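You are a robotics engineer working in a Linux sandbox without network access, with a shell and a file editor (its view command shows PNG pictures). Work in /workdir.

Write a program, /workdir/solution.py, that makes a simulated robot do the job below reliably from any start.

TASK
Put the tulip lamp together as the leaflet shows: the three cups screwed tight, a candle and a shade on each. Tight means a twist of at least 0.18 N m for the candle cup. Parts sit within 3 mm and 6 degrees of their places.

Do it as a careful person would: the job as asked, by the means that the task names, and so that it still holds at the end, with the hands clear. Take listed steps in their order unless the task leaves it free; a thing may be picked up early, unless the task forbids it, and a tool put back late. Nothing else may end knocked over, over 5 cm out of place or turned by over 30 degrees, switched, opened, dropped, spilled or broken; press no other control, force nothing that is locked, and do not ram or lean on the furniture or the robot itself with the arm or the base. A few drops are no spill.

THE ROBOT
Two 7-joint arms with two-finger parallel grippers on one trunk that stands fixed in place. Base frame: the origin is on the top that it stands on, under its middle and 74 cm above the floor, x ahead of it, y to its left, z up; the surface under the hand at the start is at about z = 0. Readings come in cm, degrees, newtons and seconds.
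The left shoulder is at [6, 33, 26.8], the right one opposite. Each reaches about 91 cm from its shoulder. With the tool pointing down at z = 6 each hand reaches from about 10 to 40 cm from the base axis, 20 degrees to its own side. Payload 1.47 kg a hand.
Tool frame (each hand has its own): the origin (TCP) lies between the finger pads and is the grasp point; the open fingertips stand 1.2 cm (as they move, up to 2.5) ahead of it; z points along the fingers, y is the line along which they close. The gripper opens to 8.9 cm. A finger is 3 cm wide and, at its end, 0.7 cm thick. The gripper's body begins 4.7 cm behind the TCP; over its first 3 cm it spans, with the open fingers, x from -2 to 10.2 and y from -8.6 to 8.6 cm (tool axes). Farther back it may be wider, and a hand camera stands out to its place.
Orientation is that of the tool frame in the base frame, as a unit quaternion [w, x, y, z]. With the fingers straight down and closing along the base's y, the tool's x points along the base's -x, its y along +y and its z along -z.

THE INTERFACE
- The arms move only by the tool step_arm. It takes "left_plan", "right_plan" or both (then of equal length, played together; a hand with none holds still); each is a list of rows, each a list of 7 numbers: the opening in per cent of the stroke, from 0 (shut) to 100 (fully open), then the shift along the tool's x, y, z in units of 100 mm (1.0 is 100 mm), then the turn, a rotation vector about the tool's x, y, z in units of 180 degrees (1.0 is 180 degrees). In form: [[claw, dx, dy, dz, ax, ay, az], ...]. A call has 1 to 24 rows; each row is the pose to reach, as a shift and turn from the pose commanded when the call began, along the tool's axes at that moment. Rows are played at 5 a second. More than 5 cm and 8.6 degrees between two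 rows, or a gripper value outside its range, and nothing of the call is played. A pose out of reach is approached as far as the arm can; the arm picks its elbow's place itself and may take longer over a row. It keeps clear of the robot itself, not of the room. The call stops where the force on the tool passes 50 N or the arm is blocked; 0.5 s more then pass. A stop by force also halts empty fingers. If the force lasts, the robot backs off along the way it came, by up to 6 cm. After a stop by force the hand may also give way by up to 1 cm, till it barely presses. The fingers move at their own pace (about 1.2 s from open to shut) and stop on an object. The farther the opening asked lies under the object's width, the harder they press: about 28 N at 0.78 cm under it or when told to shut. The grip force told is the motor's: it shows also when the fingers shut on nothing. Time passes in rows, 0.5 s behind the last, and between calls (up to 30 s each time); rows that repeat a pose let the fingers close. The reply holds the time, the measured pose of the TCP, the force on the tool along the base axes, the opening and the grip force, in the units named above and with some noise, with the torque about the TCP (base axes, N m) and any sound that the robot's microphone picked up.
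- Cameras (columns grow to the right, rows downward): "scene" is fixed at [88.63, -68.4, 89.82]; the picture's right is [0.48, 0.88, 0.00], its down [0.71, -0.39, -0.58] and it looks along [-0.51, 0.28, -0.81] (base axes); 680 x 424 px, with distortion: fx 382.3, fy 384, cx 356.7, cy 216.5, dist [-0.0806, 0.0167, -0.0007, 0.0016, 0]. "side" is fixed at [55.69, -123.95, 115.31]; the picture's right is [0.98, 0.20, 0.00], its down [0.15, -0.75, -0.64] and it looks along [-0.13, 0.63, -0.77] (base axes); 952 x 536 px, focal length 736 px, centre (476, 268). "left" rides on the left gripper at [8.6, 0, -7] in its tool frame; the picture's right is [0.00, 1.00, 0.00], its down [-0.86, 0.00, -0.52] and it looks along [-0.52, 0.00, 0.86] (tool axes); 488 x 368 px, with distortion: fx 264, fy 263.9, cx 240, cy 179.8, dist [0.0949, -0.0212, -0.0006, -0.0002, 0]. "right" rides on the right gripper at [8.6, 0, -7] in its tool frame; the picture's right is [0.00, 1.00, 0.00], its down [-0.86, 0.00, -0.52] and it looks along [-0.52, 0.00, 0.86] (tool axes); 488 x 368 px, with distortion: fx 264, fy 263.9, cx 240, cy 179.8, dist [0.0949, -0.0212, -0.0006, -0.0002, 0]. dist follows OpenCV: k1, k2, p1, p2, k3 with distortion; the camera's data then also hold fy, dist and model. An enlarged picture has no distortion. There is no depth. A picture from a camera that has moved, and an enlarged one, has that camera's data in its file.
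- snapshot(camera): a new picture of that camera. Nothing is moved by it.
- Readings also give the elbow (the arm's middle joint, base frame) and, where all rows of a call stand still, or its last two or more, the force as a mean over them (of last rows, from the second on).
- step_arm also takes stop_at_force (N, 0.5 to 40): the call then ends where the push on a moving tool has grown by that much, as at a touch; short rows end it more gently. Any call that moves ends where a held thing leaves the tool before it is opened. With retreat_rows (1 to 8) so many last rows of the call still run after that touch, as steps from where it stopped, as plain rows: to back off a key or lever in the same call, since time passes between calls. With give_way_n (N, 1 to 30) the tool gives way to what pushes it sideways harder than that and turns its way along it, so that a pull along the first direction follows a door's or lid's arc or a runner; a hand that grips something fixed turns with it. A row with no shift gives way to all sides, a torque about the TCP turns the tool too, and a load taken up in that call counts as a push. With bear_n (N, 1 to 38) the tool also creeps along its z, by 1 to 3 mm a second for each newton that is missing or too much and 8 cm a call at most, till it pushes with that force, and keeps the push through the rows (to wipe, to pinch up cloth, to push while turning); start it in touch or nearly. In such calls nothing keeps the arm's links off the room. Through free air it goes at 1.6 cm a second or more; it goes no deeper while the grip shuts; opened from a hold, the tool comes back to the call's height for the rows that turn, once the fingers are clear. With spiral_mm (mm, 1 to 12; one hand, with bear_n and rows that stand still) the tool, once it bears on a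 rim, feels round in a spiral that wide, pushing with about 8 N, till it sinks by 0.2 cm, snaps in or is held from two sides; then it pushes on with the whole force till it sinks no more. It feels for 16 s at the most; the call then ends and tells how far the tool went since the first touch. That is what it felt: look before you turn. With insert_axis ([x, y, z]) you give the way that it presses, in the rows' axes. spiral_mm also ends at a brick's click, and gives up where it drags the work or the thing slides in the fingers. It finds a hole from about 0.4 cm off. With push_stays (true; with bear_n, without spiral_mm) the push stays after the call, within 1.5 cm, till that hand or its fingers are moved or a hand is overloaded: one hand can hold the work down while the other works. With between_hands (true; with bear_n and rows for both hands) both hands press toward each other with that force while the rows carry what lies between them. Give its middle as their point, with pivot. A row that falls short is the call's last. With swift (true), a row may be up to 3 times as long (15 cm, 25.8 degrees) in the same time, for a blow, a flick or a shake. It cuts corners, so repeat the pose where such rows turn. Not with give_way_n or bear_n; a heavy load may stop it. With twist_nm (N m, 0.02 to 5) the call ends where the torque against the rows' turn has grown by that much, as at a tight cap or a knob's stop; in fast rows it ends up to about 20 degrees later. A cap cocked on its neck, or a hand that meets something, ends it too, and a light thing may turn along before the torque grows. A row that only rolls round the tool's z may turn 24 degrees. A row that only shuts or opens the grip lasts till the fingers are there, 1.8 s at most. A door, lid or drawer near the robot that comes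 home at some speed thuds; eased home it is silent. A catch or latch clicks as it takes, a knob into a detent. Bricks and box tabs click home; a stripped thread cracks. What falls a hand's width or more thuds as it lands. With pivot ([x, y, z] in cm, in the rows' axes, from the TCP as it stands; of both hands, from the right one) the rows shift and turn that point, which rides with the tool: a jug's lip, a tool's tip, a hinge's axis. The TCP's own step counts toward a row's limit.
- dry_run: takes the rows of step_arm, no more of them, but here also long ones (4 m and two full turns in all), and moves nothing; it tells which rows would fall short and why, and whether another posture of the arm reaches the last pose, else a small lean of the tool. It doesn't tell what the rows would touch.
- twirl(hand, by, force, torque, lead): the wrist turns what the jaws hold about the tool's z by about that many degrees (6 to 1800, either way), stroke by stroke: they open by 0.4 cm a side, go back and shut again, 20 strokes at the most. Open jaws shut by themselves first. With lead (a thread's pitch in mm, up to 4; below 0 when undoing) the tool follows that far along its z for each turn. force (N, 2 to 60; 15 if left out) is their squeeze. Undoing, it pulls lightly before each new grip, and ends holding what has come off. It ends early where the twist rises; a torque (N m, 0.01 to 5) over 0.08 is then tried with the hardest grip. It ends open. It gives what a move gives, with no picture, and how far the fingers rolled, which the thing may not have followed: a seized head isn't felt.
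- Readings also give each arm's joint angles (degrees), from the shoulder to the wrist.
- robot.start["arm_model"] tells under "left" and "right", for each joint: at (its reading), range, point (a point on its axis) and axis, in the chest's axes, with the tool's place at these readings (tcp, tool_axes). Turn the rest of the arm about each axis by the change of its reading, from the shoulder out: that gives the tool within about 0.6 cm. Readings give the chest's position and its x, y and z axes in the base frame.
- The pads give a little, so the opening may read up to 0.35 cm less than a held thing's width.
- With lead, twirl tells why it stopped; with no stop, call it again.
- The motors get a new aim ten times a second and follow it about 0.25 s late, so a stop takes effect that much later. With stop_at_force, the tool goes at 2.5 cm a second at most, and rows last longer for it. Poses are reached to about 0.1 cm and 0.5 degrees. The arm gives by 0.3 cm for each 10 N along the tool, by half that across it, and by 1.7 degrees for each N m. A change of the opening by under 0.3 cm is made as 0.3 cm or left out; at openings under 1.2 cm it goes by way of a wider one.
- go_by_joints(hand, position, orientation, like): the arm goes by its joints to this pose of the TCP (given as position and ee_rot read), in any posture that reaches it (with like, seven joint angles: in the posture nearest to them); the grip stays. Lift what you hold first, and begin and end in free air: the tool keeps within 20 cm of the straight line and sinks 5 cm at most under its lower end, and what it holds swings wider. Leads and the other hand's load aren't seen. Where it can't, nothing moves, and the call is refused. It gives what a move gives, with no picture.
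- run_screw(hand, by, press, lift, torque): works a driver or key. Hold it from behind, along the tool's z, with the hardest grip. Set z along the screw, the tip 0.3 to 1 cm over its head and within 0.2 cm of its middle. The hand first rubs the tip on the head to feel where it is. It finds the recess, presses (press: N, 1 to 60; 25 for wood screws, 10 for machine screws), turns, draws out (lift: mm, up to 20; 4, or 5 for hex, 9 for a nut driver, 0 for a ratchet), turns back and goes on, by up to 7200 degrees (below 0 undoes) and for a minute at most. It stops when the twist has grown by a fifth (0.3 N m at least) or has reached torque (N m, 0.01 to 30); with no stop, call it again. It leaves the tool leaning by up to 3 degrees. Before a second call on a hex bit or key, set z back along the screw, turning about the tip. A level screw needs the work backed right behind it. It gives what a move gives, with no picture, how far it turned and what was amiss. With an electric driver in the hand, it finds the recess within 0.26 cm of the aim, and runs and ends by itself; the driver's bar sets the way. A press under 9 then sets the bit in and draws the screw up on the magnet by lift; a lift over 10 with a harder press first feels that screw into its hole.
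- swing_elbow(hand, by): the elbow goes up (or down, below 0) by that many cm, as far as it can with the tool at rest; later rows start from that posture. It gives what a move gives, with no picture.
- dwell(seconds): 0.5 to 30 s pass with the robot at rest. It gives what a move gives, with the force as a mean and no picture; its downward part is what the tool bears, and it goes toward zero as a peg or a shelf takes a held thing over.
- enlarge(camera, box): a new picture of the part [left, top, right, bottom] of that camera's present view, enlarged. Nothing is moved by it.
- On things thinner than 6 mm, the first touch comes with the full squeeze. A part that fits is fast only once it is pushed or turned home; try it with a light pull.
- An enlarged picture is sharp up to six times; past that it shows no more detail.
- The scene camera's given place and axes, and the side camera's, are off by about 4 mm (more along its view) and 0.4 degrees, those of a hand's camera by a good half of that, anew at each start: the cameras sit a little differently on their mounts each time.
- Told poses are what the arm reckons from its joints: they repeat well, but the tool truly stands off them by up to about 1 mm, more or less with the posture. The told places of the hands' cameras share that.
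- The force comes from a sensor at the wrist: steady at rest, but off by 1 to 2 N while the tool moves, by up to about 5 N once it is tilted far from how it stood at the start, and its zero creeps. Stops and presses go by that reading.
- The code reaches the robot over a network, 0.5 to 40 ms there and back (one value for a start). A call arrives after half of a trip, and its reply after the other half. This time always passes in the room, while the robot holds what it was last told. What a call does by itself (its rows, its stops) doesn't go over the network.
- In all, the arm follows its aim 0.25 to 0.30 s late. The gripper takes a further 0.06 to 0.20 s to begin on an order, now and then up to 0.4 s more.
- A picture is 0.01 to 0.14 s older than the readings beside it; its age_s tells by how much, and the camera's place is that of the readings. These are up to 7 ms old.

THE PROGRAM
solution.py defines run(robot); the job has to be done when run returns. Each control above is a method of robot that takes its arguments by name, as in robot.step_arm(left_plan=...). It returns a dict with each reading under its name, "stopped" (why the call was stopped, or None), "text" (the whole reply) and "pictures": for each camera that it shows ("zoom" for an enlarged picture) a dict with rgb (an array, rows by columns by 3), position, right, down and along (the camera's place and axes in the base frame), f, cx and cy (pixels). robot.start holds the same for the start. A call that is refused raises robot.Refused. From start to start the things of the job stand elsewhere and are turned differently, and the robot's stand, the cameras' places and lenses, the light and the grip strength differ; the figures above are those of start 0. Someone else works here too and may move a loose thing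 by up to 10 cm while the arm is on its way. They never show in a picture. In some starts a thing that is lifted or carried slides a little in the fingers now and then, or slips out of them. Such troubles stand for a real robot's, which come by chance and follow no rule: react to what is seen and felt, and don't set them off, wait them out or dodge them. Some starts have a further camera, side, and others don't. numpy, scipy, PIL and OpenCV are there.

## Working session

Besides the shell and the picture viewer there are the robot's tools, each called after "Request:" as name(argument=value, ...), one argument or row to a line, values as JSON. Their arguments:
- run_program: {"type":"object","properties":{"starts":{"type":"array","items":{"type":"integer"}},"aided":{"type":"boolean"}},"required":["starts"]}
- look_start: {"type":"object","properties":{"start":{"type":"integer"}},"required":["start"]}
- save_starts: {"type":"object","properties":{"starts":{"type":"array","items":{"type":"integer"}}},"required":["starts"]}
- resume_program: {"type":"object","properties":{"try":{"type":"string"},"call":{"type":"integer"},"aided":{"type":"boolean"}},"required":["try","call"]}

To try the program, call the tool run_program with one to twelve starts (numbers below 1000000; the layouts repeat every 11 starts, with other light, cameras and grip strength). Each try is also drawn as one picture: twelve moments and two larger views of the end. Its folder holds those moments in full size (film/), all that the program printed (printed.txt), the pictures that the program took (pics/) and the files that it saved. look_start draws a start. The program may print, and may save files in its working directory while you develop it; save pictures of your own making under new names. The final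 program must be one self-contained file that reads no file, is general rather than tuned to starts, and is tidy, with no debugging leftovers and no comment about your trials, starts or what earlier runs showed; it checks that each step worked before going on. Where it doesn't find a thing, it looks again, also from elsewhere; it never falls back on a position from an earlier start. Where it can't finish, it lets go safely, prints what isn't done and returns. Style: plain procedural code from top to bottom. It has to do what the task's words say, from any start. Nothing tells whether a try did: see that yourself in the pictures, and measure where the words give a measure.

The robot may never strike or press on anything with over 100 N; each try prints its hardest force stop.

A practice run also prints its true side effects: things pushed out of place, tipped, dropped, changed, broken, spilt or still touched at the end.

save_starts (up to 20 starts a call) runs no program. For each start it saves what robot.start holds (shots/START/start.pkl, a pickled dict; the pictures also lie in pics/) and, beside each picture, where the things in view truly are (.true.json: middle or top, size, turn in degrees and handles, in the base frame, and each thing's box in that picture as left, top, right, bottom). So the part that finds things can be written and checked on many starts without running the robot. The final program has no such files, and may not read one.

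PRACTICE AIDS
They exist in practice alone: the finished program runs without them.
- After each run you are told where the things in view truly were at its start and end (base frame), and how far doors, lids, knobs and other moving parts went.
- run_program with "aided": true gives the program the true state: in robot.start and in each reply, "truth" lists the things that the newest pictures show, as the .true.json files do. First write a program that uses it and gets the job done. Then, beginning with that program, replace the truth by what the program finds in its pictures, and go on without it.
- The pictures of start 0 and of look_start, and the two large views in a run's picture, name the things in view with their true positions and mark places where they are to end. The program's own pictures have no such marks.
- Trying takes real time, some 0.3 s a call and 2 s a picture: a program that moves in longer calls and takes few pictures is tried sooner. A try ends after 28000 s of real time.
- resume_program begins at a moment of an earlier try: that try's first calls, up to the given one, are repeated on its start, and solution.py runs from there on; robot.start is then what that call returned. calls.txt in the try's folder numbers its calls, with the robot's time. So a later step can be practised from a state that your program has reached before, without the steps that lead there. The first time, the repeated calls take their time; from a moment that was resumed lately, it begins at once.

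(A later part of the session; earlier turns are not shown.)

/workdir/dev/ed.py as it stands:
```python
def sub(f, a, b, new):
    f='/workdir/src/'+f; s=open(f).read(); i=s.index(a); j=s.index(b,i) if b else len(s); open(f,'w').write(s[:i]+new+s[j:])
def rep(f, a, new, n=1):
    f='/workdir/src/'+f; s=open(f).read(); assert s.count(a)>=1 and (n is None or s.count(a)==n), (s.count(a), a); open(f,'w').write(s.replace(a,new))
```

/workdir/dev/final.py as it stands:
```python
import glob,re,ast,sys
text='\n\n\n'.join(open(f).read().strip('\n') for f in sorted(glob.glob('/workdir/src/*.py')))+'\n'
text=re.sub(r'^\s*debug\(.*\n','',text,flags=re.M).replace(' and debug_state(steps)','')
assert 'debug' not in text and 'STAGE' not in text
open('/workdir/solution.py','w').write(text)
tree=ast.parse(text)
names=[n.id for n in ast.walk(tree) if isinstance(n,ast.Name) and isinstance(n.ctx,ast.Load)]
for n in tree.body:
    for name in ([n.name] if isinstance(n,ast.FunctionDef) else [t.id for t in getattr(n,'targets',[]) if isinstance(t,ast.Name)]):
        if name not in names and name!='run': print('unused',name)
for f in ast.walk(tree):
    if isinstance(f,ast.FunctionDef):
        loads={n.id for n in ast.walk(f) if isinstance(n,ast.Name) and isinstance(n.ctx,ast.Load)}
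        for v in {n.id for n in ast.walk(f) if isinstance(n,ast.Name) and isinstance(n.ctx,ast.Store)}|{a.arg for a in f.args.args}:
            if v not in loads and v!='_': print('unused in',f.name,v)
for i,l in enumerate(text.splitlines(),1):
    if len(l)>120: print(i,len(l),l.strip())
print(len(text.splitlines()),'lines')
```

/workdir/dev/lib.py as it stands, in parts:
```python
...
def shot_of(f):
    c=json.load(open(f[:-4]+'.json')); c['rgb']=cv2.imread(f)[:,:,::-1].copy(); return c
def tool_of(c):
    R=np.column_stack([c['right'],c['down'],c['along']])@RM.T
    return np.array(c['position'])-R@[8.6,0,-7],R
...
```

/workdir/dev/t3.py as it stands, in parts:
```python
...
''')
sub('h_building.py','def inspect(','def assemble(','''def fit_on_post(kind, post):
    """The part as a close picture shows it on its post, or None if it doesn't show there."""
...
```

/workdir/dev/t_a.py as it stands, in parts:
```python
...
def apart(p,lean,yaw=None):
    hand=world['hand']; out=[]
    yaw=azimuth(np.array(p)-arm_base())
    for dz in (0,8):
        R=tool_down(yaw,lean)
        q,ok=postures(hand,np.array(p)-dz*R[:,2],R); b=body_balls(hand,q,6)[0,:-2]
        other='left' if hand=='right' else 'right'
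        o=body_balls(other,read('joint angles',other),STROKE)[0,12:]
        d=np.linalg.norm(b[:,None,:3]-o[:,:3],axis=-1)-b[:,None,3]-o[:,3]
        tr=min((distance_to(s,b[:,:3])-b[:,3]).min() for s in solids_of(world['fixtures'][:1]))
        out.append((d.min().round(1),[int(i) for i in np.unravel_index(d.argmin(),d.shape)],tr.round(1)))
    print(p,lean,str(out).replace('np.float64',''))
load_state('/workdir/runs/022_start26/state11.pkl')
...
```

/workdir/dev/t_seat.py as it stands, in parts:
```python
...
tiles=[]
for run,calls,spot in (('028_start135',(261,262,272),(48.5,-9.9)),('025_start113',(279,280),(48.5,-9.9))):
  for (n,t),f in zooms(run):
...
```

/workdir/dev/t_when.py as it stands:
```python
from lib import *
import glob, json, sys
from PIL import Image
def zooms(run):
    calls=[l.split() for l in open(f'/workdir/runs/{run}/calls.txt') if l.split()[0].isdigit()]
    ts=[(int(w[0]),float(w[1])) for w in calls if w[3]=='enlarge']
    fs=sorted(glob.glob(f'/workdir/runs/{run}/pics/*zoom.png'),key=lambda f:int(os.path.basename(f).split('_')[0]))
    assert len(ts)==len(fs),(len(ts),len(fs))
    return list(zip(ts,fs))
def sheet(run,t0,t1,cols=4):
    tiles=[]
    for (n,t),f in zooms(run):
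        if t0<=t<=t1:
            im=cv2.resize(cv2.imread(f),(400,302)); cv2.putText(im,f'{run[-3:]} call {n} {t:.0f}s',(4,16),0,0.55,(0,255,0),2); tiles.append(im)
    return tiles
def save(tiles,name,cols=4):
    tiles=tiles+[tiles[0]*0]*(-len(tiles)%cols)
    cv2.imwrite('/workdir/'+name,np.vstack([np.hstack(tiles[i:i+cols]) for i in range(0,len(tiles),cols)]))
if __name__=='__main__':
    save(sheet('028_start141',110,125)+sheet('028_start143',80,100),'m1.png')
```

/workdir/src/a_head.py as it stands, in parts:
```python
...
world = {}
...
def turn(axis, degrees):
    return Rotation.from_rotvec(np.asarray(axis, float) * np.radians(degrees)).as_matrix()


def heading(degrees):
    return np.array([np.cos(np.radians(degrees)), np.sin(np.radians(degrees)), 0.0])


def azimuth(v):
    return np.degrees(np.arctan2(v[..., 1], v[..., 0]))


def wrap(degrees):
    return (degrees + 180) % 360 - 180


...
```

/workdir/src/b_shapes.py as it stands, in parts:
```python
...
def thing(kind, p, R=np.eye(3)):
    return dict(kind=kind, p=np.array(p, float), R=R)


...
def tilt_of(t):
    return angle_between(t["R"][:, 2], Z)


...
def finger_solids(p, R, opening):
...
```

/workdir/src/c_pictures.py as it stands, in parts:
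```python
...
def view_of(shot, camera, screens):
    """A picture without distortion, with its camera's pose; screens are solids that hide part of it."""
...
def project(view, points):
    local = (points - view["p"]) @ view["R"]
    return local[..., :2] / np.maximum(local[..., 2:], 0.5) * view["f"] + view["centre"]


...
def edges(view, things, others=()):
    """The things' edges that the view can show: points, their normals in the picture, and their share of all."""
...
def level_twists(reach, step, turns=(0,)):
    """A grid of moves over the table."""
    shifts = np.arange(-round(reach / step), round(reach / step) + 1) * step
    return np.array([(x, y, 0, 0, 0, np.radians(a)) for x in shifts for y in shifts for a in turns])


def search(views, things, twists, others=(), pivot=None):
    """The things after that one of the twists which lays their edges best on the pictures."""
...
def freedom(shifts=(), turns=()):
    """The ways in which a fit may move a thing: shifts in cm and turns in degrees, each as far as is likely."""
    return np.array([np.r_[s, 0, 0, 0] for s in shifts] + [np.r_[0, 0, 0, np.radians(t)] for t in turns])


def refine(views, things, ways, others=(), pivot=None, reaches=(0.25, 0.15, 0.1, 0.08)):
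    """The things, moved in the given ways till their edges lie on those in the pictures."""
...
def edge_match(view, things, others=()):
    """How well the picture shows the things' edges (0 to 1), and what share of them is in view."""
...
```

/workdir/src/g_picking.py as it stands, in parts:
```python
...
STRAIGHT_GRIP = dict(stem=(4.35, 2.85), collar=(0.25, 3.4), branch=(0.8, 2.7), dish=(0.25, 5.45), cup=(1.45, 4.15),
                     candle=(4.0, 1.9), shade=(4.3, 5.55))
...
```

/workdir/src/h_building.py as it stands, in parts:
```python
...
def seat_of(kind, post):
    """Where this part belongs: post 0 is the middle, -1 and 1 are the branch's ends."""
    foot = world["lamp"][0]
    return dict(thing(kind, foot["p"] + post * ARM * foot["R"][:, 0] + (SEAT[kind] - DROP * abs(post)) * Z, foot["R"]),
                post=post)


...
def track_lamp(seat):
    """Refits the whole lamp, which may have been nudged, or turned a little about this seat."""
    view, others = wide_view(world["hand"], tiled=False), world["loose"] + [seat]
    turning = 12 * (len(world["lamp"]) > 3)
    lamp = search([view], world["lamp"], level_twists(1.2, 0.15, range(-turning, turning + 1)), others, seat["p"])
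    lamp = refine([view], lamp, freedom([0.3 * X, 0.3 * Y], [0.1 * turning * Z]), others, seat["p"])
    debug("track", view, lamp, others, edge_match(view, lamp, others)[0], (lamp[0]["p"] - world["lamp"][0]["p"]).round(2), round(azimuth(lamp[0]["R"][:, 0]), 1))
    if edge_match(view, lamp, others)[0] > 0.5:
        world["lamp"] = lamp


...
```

View /workdir/m1.png

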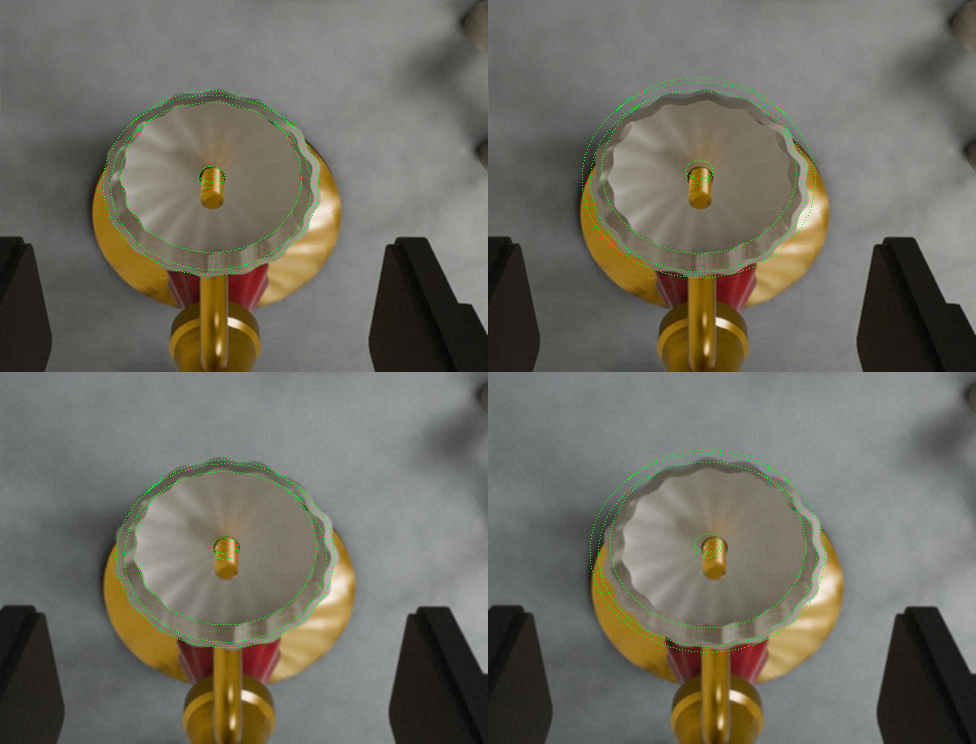

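```bash
cd /workdir/dev && cat > t_track.py <<'E'
from t_when import *
tiles=[]
for run,call,p,yaw in (('028_start135',260,(40.03,-9.6),-1.2),('025_start113',278,(40.1,-9.6),-0.5),('028_start135',271,(40.03,-9.6),-1.5)):
    f=[f for (n,t),f in zooms(run) if n==call][0]
    s=shot_of(f); tp,tR=tool_of(s)
    v=view_of(s,'x',finger_solids(tp,tR,6.8))
    R=turn(Z,yaw)
    world['lamp']=[thing('foot',[*p,0],R)]
    world['lamp']+=[seat_of(k,0) for k in ('stem','collar','branch','dish')]
    seat=seat_of('dish',1); lamp=world['lamp']; others=[seat]
    ways=freedom([0.3*X,0.3*Y],[1.2*Z])
    a=refine([v],lamp,ways,others,seat['p'])
    b=search([v],lamp,level_twists(1.2,0.15,range(-12,13)),others,seat['p']); b=refine([v],b,ways,others,seat['p'])
    c=search([v],lamp+[seat],level_twists(1.2,0.15,range(-12,13)),[],seat['p']); c=refine([v],c,ways,[],seat['p'])[:-1]
    for name,l in (('near',a),('search',b),('with part',c)):
        print(run,call,name,l[0]['p'].round(2),round(azimuth(l[0]['R'][:,0]),1),np.round(edge_match(v,l,others),2),len(edges(v,l,others)[0]))
    im=cv2.resize(cv2.imread(f),None,fx=2,fy=2)
    for u,w in project(v,edges(v,b,others)[0])*2+.5: cv2.circle(im,(int(u),int(w)),1,(0,255,0),-1)
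    tiles.append(im[200:,300:700])
save(tiles,'m1.png',3)
E
python t_track.py
```

```text
028_start135 260 near [39.98 -9.48  0.  ] -1.7 [0.76 0.77] 560
028_start135 260 search [39.97 -9.48  0.  ] -1.8 [0.77 0.77] 562
028_start135 260 with part [39.97 -9.48  0.  ] -1.8 [0.77 0.77] 561
025_start113 278 near [40.21 -9.5   0.  ] -1.2 [0.73 0.77] 563
025_start113 278 search [40.23 -9.49  0.  ] -1.3 [0.73 0.77] 563
025_start113 278 with part [40.22 -9.49  0.  ] -1.5 [0.73 0.77] 561
028_start135 271 near [39.98 -9.48  0.  ] -1.3 [0.75 0.83] 528
028_start135 271 search [39.97 -9.48  0.  ] -1.3 [0.75 0.83] 528
028_start135 271 with part [39.98 -9.48  0.  ] -1.6 [0.76 0.83] 528
```

View /workdir/m1.png

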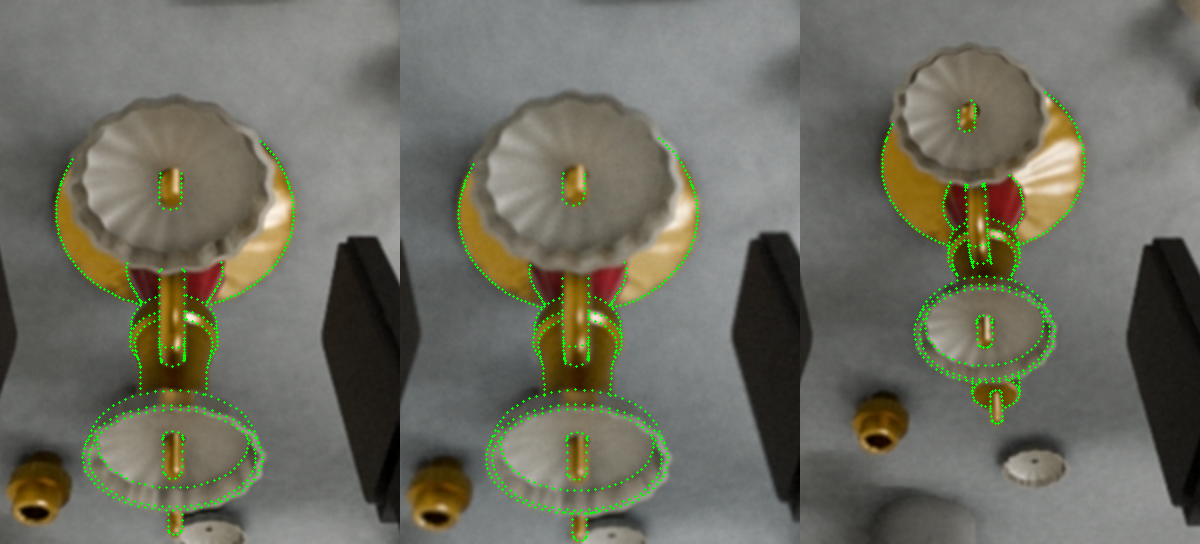

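```bash
cd /workdir/dev && cat > t_seat2.py <<'E'
from t_when import *
for run,calls,p,yaw in (('028_start135',(261,262),(39.97,-9.48),-1.8),('025_start113',(279,280),(40.22,-9.49),-1.3)):
  V=[]
  for (n,t),f in zooms(run):
    if n in calls:
        s=shot_of(f); tp,tR=tool_of(s); V.append(view_of(s,'x',finger_solids(tp,tR,6.8)))
  for dx,dy in ((0,0),(0.05,0),(-0.05,0),(0,0.05),(0,-0.05)):
    world['lamp']=[thing('foot',[p[0]+dx,p[1]+dy,0],turn(Z,yaw))]
    world['lamp']+=[seat_of(k,0) for k in ('stem','collar','branch','dish')]
    seat,others=seat_of('dish',1),world['lamp']
    ways = freedom([0.05 * X, 0.05 * Y, 0.3 * Z], [0.7 * X, 0.7 * Y])
    part = refine([V[0]], [seat], ways, others, seat["p"])[0]
    print(run,'seat',(part['p']-seat['p']).round(2),round(tilt_of(part),1),round(edge_match(V[0],[part],others)[0],2),'in wider view',round(edge_match(V[1],[part],others)[0],2))
    rises = [dict(seat, p=seat["p"] + rise * Z) for rise in np.arange(0, 1.9, 0.3)]
    fits = [refine([V[1]], search([V[1]], [t], level_twists(0.3, 0.1), others), ways * 4, others)[0] for t in rises]
    print('    ',[(round(t['p'][2]-seat['p'][2],2),round(tilt_of(t)),round(edge_match(V[1],[t],others)[0],2)) for t in fits].__repr__().replace('np.float64',''))
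E
python t_seat2.py
```

```text
028_start135 seat [ 0.04 -0.02  0.05] 0.6 0.74 in wider view 0.77
     [((0.01), 1, 0.78), ((0.06), 1, 0.77), ((0.32), 1, 0.74), ((0.84), 4, 0.53), ((1.01), 3, 0.5), ((1.62), 4, 0.51), ((1.83), 2, 0.41)]
028_start135 seat [ 0.01 -0.03  0.08] 0.5 0.74 in wider view 0.77
     [((0.01), 1, 0.78), ((0.41), 3, 0.72), ((0.32), 0, 0.74), ((0.83), 3, 0.64), ((1.02), 3, 0.52), ((1.52), 1, 0.51), ((1.96), 1, 0.5)]
028_start135 seat [ 0.05 -0.02  0.02] 0.4 0.73 in wider view 0.77
     [((0.01), 1, 0.78), ((0.04), 1, 0.77), ((0.44), 2, 0.72), ((0.84), 5, 0.55), ((1.39), 1, 0.52), ((1.51), 1, 0.5), ((1.89), 1, 0.47)]
028_start135 seat [ 0.03 -0.06  0.04] 0.6 0.74 in wider view 0.75
     [((-0.02), 2, 0.77), ((0.08), 1, 0.76), ((0.16), 1, 0.76), ((0.79), 4, 0.53), ((1.09), 2, 0.49), ((1.51), 1, 0.5), ((1.97), 1, 0.49)]
028_start135 seat [0.04 0.02 0.05] 0.6 0.73 in wider view 0.77
     [((-0.01), 1, 0.78), ((0.08), 1, 0.77), ((0.16), 1, 0.77), ((0.71), 1, 0.52), ((0.97), 4, 0.47), ((1.51), 1, 0.5), ((1.97), 1, 0.49)]
025_start113 seat [ 0.02 -0.05  0.09] 0.5 0.73 in wider view 0.75
     [((0.09), 1, 0.77), ((0.19), 1, 0.76), ((0.22), 1, 0.75), ((0.56), 2, 0.68), ((1.17), 2, 0.48), ((1.61), 3, 0.51), ((2.04), 1, 0.51)]
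025_start113 seat [-0.01 -0.05  0.12] 0.4 0.74 in wider view 0.76
     [((0.09), 1, 0.76), ((0.17), 1, 0.75), ((0.32), 1, 0.75), ((0.88), 4, 0.63), ((1.18), 3, 0.49), ((1.61), 1, 0.52), ((1.85), 1, 0.5)]
025_start113 seat [ 0.04 -0.04  0.06] 0.5 0.73 in wider view 0.74
     [((0.09), 1, 0.76), ((0.18), 1, 0.75), ((0.33), 1, 0.74), ((0.99), 4, 0.6), ((1.18), 3, 0.49), ((1.65), 3, 0.5), ((2.04), 1, 0.48)]
025_start113 seat [ 0.02 -0.08  0.09] 0.4 0.73 in wider view 0.75
     [((0.04), 1, 0.76), ((0.25), 1, 0.75), ((0.53), 2, 0.72), ((0.57), 2, 0.67), ((1.13), 3, 0.49), ((1.61), 1, 0.51), ((2.04), 2, 0.51)]
025_start113 seat [ 0.03 -0.01  0.1 ] 0.6 0.74 in wider view 0.76
     [((0.04), 1, 0.76), ((0.25), 1, 0.76), ((0.52), 2, 0.73), ((0.57), 2, 0.67), ((1.46), 1, 0.5), ((1.61), 1, 0.51), ((1.96), 2, 0.48)]
```

```bash
cd /workdir/dev && python - <<'E'
from t_when import *
for run,lo,hi in (('028_start135',250,275),('025_start113',268,295)):
  for (n,t),f in zooms(run):
    if lo<=n<=hi:
        s=shot_of(f); tp,tR=tool_of(s)
        ray=np.array([s['right'],s['down'],s['along']]).T@np.r_[(np.array(s['rgb'].shape[1::-1])/2-[s['cx'],s['cy']])/s['f'],1]
        c=np.array(s['position'])+ray*(10.0-s['position'][2])/ray[2]
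        print(run,n,t,'tool',tp.round(2),'yaw',round(azimuth(tR[:,0]),1),'f',round(s['f']),'picture centre at z=10',c[:2].round(2))
E
```

```text
028_start135 253 295.2 tool [ 48.45 -10.03  17.9 ] yaw -2.0 f 512 picture centre at z=10 [42.85 -9.95]
028_start135 254 295.6 tool [ 48.43 -10.03  17.89] yaw -2.0 f 708 picture centre at z=10 [ 48.3  -10.09]
028_start135 260 304.0 tool [ 48.37 -10.02  16.09] yaw -2.0 f 277 picture centre at z=10 [ 48.79 -10.26]
028_start135 261 304.3 tool [ 48.37 -10.03  16.09] yaw -2.0 f 577 picture centre at z=10 [ 48.29 -10.65]
028_start135 262 304.3 tool [ 48.37 -10.03  16.09] yaw -2.0 f 295 picture centre at z=10 [ 48.03 -10.65]
028_start135 271 315.3 tool [ 48.8  -10.21  21.46] yaw -5.8 f 277 picture centre at z=10 [ 45.82 -10.22]
028_start135 272 315.5 tool [ 48.8  -10.21  21.46] yaw -5.8 f 753 picture centre at z=10 [48.28 -9.91]
025_start113 271 335.1 tool [48.49 -9.79 17.78] yaw -1.6 f 512 picture centre at z=10 [43.13 -9.47]
025_start113 272 335.5 tool [48.5  -9.79 17.78] yaw -1.6 f 704 picture centre at z=10 [48.4 -9.7]
025_start113 278 344.6 tool [48.39 -9.86 16.07] yaw -1.8 f 277 picture centre at z=10 [ 48.92 -10.09]
025_start113 279 344.9 tool [48.39 -9.86 16.06] yaw -1.8 f 579 picture centre at z=10 [ 48.47 -10.21]
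025_start113 280 345.0 tool [48.39 -9.86 16.06] yaw -1.8 f 294 picture centre at z=10 [ 48.22 -10.24]
025_start113 288 354.2 tool [ 48.55 -10.4   17.74] yaw -4.9 f 510 picture centre at z=10 [42.63 -9.36]
025_start113 289 354.6 tool [ 48.55 -10.4   17.74] yaw -4.9 f 700 picture centre at z=10 [ 48.41 -10.2 ]
025_start113 295 362.7 tool [48.77 -9.93 15.99] yaw -1.9 f 277 picture centre at z=10 [ 49.32 -10.12]
```

```bash
cd /workdir/dev && cat > t_track2.py <<'E'
from t_when import *
rng=np.random.default_rng(0)
for run,call,p,yaw in (('028_start135',260,(39.97,-9.48),-1.8),('025_start113',278,(40.22,-9.49),-1.3)):
    f=[f for (n,t),f in zooms(run) if n==call][0]
    s=shot_of(f); tp,tR=tool_of(s)
    v=view_of(s,'x',finger_solids(tp,tR,6.8))
    bad=[0,0]; 
    for i in range(60):
        world['lamp']=[thing('foot',[*(p+rng.normal(0,.1,2)),0],turn(Z,yaw+rng.normal(0,.7)+180*(i%2)))]
        world['lamp']+=[seat_of(k,0) for k in ('stem','collar','branch','dish')]
        seat=seat_of('dish',1-2*(i%2)); lamp=world['lamp']; others=[seat]
        ways=freedom([0.3*X,0.3*Y],[1.2*Z])
        a=refine([v],lamp,ways,others,seat['p'])
        b=refine([v],search([v],lamp,level_twists(1.2,0.15,range(-12,13)),others,seat['p']),ways,others,seat['p'])
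        ma,mb=edge_match(v,a,others)[0],edge_match(v,b,others)[0]
        err=lambda l:abs(wrap(2*(azimuth(l[0]['R'][:,0])-yaw))/2)
        bad[0]+=err(b)>1.5; bad[1]+=err(b if mb>ma+0.02 else a)>1.5
        if err(b)>1.5 and bad[0]<5: print('  ',b[0]['p'].round(2),round(err(b),1),round(mb,2),'near',round(err(a),1),round(ma,2))
    print(run,'wrong of 60: search only',bad[0],'with comparison',bad[1])
E
python t_track2.py
```

```text
   [39.97 -9.48  0.  ] 4.2 0.71 near 0.1 0.77
   [39.97 -9.49  0.  ] 2.4 0.71 near 0.1 0.76
   [39.96 -9.49  0.  ] 3.7 0.7 near 0.0 0.76
   [39.96 -9.49  0.  ] 1.5 0.72 near 0.1 0.76
028_start135 wrong of 60: search only 10 with comparison 0
   [40.25 -9.51  0.  ] 1.5 0.7 near 0.1 0.72
   [40.22 -9.5  -0.  ] 5.0 0.67 near 0.0 0.72
   [40.22 -9.51  0.  ] 1.6 0.7 near 0.0 0.72
   [40.23 -9.49  0.  ] 3.9 0.67 near 0.8 0.69
025_start113 wrong of 60: search only 12 with comparison 1
```

```bash
cd /workdir/dev && nproc && cat > t_track3.py <<'E'
from t_when import *
import re
from multiprocessing import Pool
cv2.setNumThreads(1)
END={132:(35.4,-28,-47),134:(35.5,28.1,43),135:(40,-9.7,-2),136:(28.4,21,43),140:(31.9,-24.3,-48),141:(35.5,-28,-43)}
def cases(st):
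    run=f'028_start{st}'; Zs=zooms(run); x,y,yaw=END[st]; placed=[]; out=[]
    for l in open(f'/workdir/runs/{run}/printed.txt'):
        m=re.match(r'\s*([\d.]+) s  the (\w+) is on post',l)
        if not m: continue
        t,kind=float(m[1]),m[2]
        f=[f for (n,tt),f in Zs if t-0.06<=tt<=t+1][0]
        tp,_=tool_of(shot_of(f)); post=int(round((tp-[x,y,0])@heading(yaw)/8.5))
        if len(placed)>=3: out.append((st,f,list(placed),(kind,post)))
        placed.append((kind,post))
    return out
def lamp_at(p,yaw,placed):
    world['lamp']=[thing('foot',[*p[:2],0],turn(Z,yaw))]; world['lamp']+=[seat_of(*k) for k in placed]; return world['lamp']
def work(c):
    st,f,placed,part=c; rng=np.random.default_rng(1)
    s=shot_of(f); tp,tR=tool_of(s); v=view_of(s,'x',finger_solids(tp,tR,STRAIGHT_GRIP[part[0]][1]+1.4))
    x,y,yaw=END[st]; fits=[]
    for d in range(-4,5,2):
        l=lamp_at((x,y),yaw+d,placed+[part]); l=search([v],l,level_twists(.5,.07)); l=refine([v],l,freedom([X,Y],[3*Z]),[],l[0]['p']); fits.append((edge_match(v,l)[0],l))
    ref=max(fits,key=lambda a:a[0])[1]; p,yaw=ref[0]['p'],azimuth(ref[0]['R'][:,0]); res=[]
    for sig in (0.7,0.7,0.7,0.7,4,4,4,4):
        lamp=lamp_at(p+rng.normal(0,.1+.03*sig,3),yaw+rng.normal(0,sig),placed); seat=seat_of(*part); others=[seat]
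        ways=freedom([0.3*X,0.3*Y],[1.2*Z]); M=lambda l:edge_match(v,l,others)[0]
        a=refine([v],lamp,ways,others,seat['p'])
        b=refine([v],search([v],lamp,level_twists(1.2,0.15,range(-12,13)),others,seat['p']),ways,others,seat['p'])
        d=refine([v],search([v],b,level_twists(0,1,np.linspace(-6,6,25)),others,b[0]['p']),ways,others,seat['p'])
        err=lambda l:abs(wrap(azimuth(l[0]['R'][:,0])-yaw))
        res.append([sig]+[err(l) for l in (b,max((a,b),key=M),d,max((a,d),key=M),max((a,b,d),key=M))])
    return part[0],res
if __name__=='__main__':
    C=[c for st in END for c in cases(st)]
    with Pool(4) as P: R=P.map(work,C)
    print('cols: now | best of near,far | second search | best of near,second | best of three')
    for kind in ('dish','cup','candle','shade'):
        A=np.array([r for k,rs in R if k==kind for r in rs])
        for sig in (0.7,4): B=A[A[:,0]==sig][:,1:]; print(kind,sig,len(B),'>1.5:',(B>1.5).sum(0),'>2.5:',(B>2.5).sum(0))
E
OMP_NUM_THREADS=1 timeout 560 python t_track3.py
```

```text
2
cols: now | best of near,far | second search | best of near,second | best of three
dish 0.7 72 >1.5: [4 0 6 0 0] >2.5: [2 0 5 0 0]
dish 4 72 >1.5: [7 6 6 5 4] >2.5: [5 4 5 3 3]
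cup 0.7 72 >1.5: [0 0 3 0 0] >2.5: [0 0 0 0 0]
cup 4 72 >1.5: [3 2 1 1 1] >2.5: [1 0 0 0 0]
candle 0.7 72 >1.5: [0 0 0 0 0] >2.5: [0 0 0 0 0]
candle 4 72 >1.5: [0 0 0 0 0] >2.5: [0 0 0 0 0]
shade 0.7 72 >1.5: [0 0 0 0 0] >2.5: [0 0 0 0 0]
shade 4 72 >1.5: [0 0 0 0 0] >2.5: [0 0 0 0 0]
```

```bash
cd /workdir/dev && grep -n -A9 "^def track_lamp" ../src/h_building.py | cut -c1-130 && python - <<'E'
from ed import *
rep('h_building.py','''    lamp = search([view], world["lamp"], level_twists(1.2, 0.15, range(-turning, turning + 1)), others, seat["p"])
    lamp = refine([view], lamp, freedom([0.3 * X, 0.3 * Y], [0.1 * turning * Z]), others, seat["p"])
''','''    nudged = search([view], world["lamp"], level_twists(1.2, 0.15, range(-turning, turning + 1)), others, seat["p"])
    ways = freedom([0.3 * X, 0.3 * Y], [0.1 * turning * Z])
    fits = [refine([view], guess, ways, others, seat["p"]) for guess in (world["lamp"], nudged)]
    lamp = max(fits, key=lambda fit: edge_match(view, fit, others)[0])
''')
E
cd /workdir && python dev/final.py && diff keep/v6_run028.py solution.py; python -c "import solution"
```

```text
202:def track_lamp(seat):
203-    """Refits the whole lamp, which may have been nudged, or turned a little about this seat."""
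204-    view, others = wide_view(world["hand"], tiled=False), world["loose"] + [seat]
205-    turning = 12 * (len(world["lamp"]) > 3)
206-    lamp = search([view], world["lamp"], level_twists(1.2, 0.15, range(-turning, turning + 1)), others, seat["p"])
207-    lamp = refine([view], lamp, freedom([0.3 * X, 0.3 * Y], [0.1 * turning * Z]), others, seat["p"])
208-    debug("track", view, lamp, others, edge_match(view, lamp, others)[0], (lamp[0]["p"] - world["lamp"][0]["p"]).round(2), rou
209-    if edge_match(view, lamp, others)[0] > 0.5:
210-        world["lamp"] = lamp
211-
1942 lines
1813,1814c1813,1816
<     lamp = search([view], world["lamp"], level_twists(1.2, 0.15, range(-turning, turning + 1)), others, seat["p"])
<     lamp = refine([view], lamp, freedom([0.3 * X, 0.3 * Y], [0.1 * turning * Z]), others, seat["p"])
---
>     nudged = search([view], world["lamp"], level_twists(1.2, 0.15, range(-turning, turning + 1)), others, seat["p"])
>     ways = freedom([0.3 * X, 0.3 * Y], [0.1 * turning * Z])
>     fits = [refine([view], guess, ways, others, seat["p"]) for guess in (world["lamp"], nudged)]
>     lamp = max(fits, key=lambda fit: edge_match(view, fit, others)[0])
```

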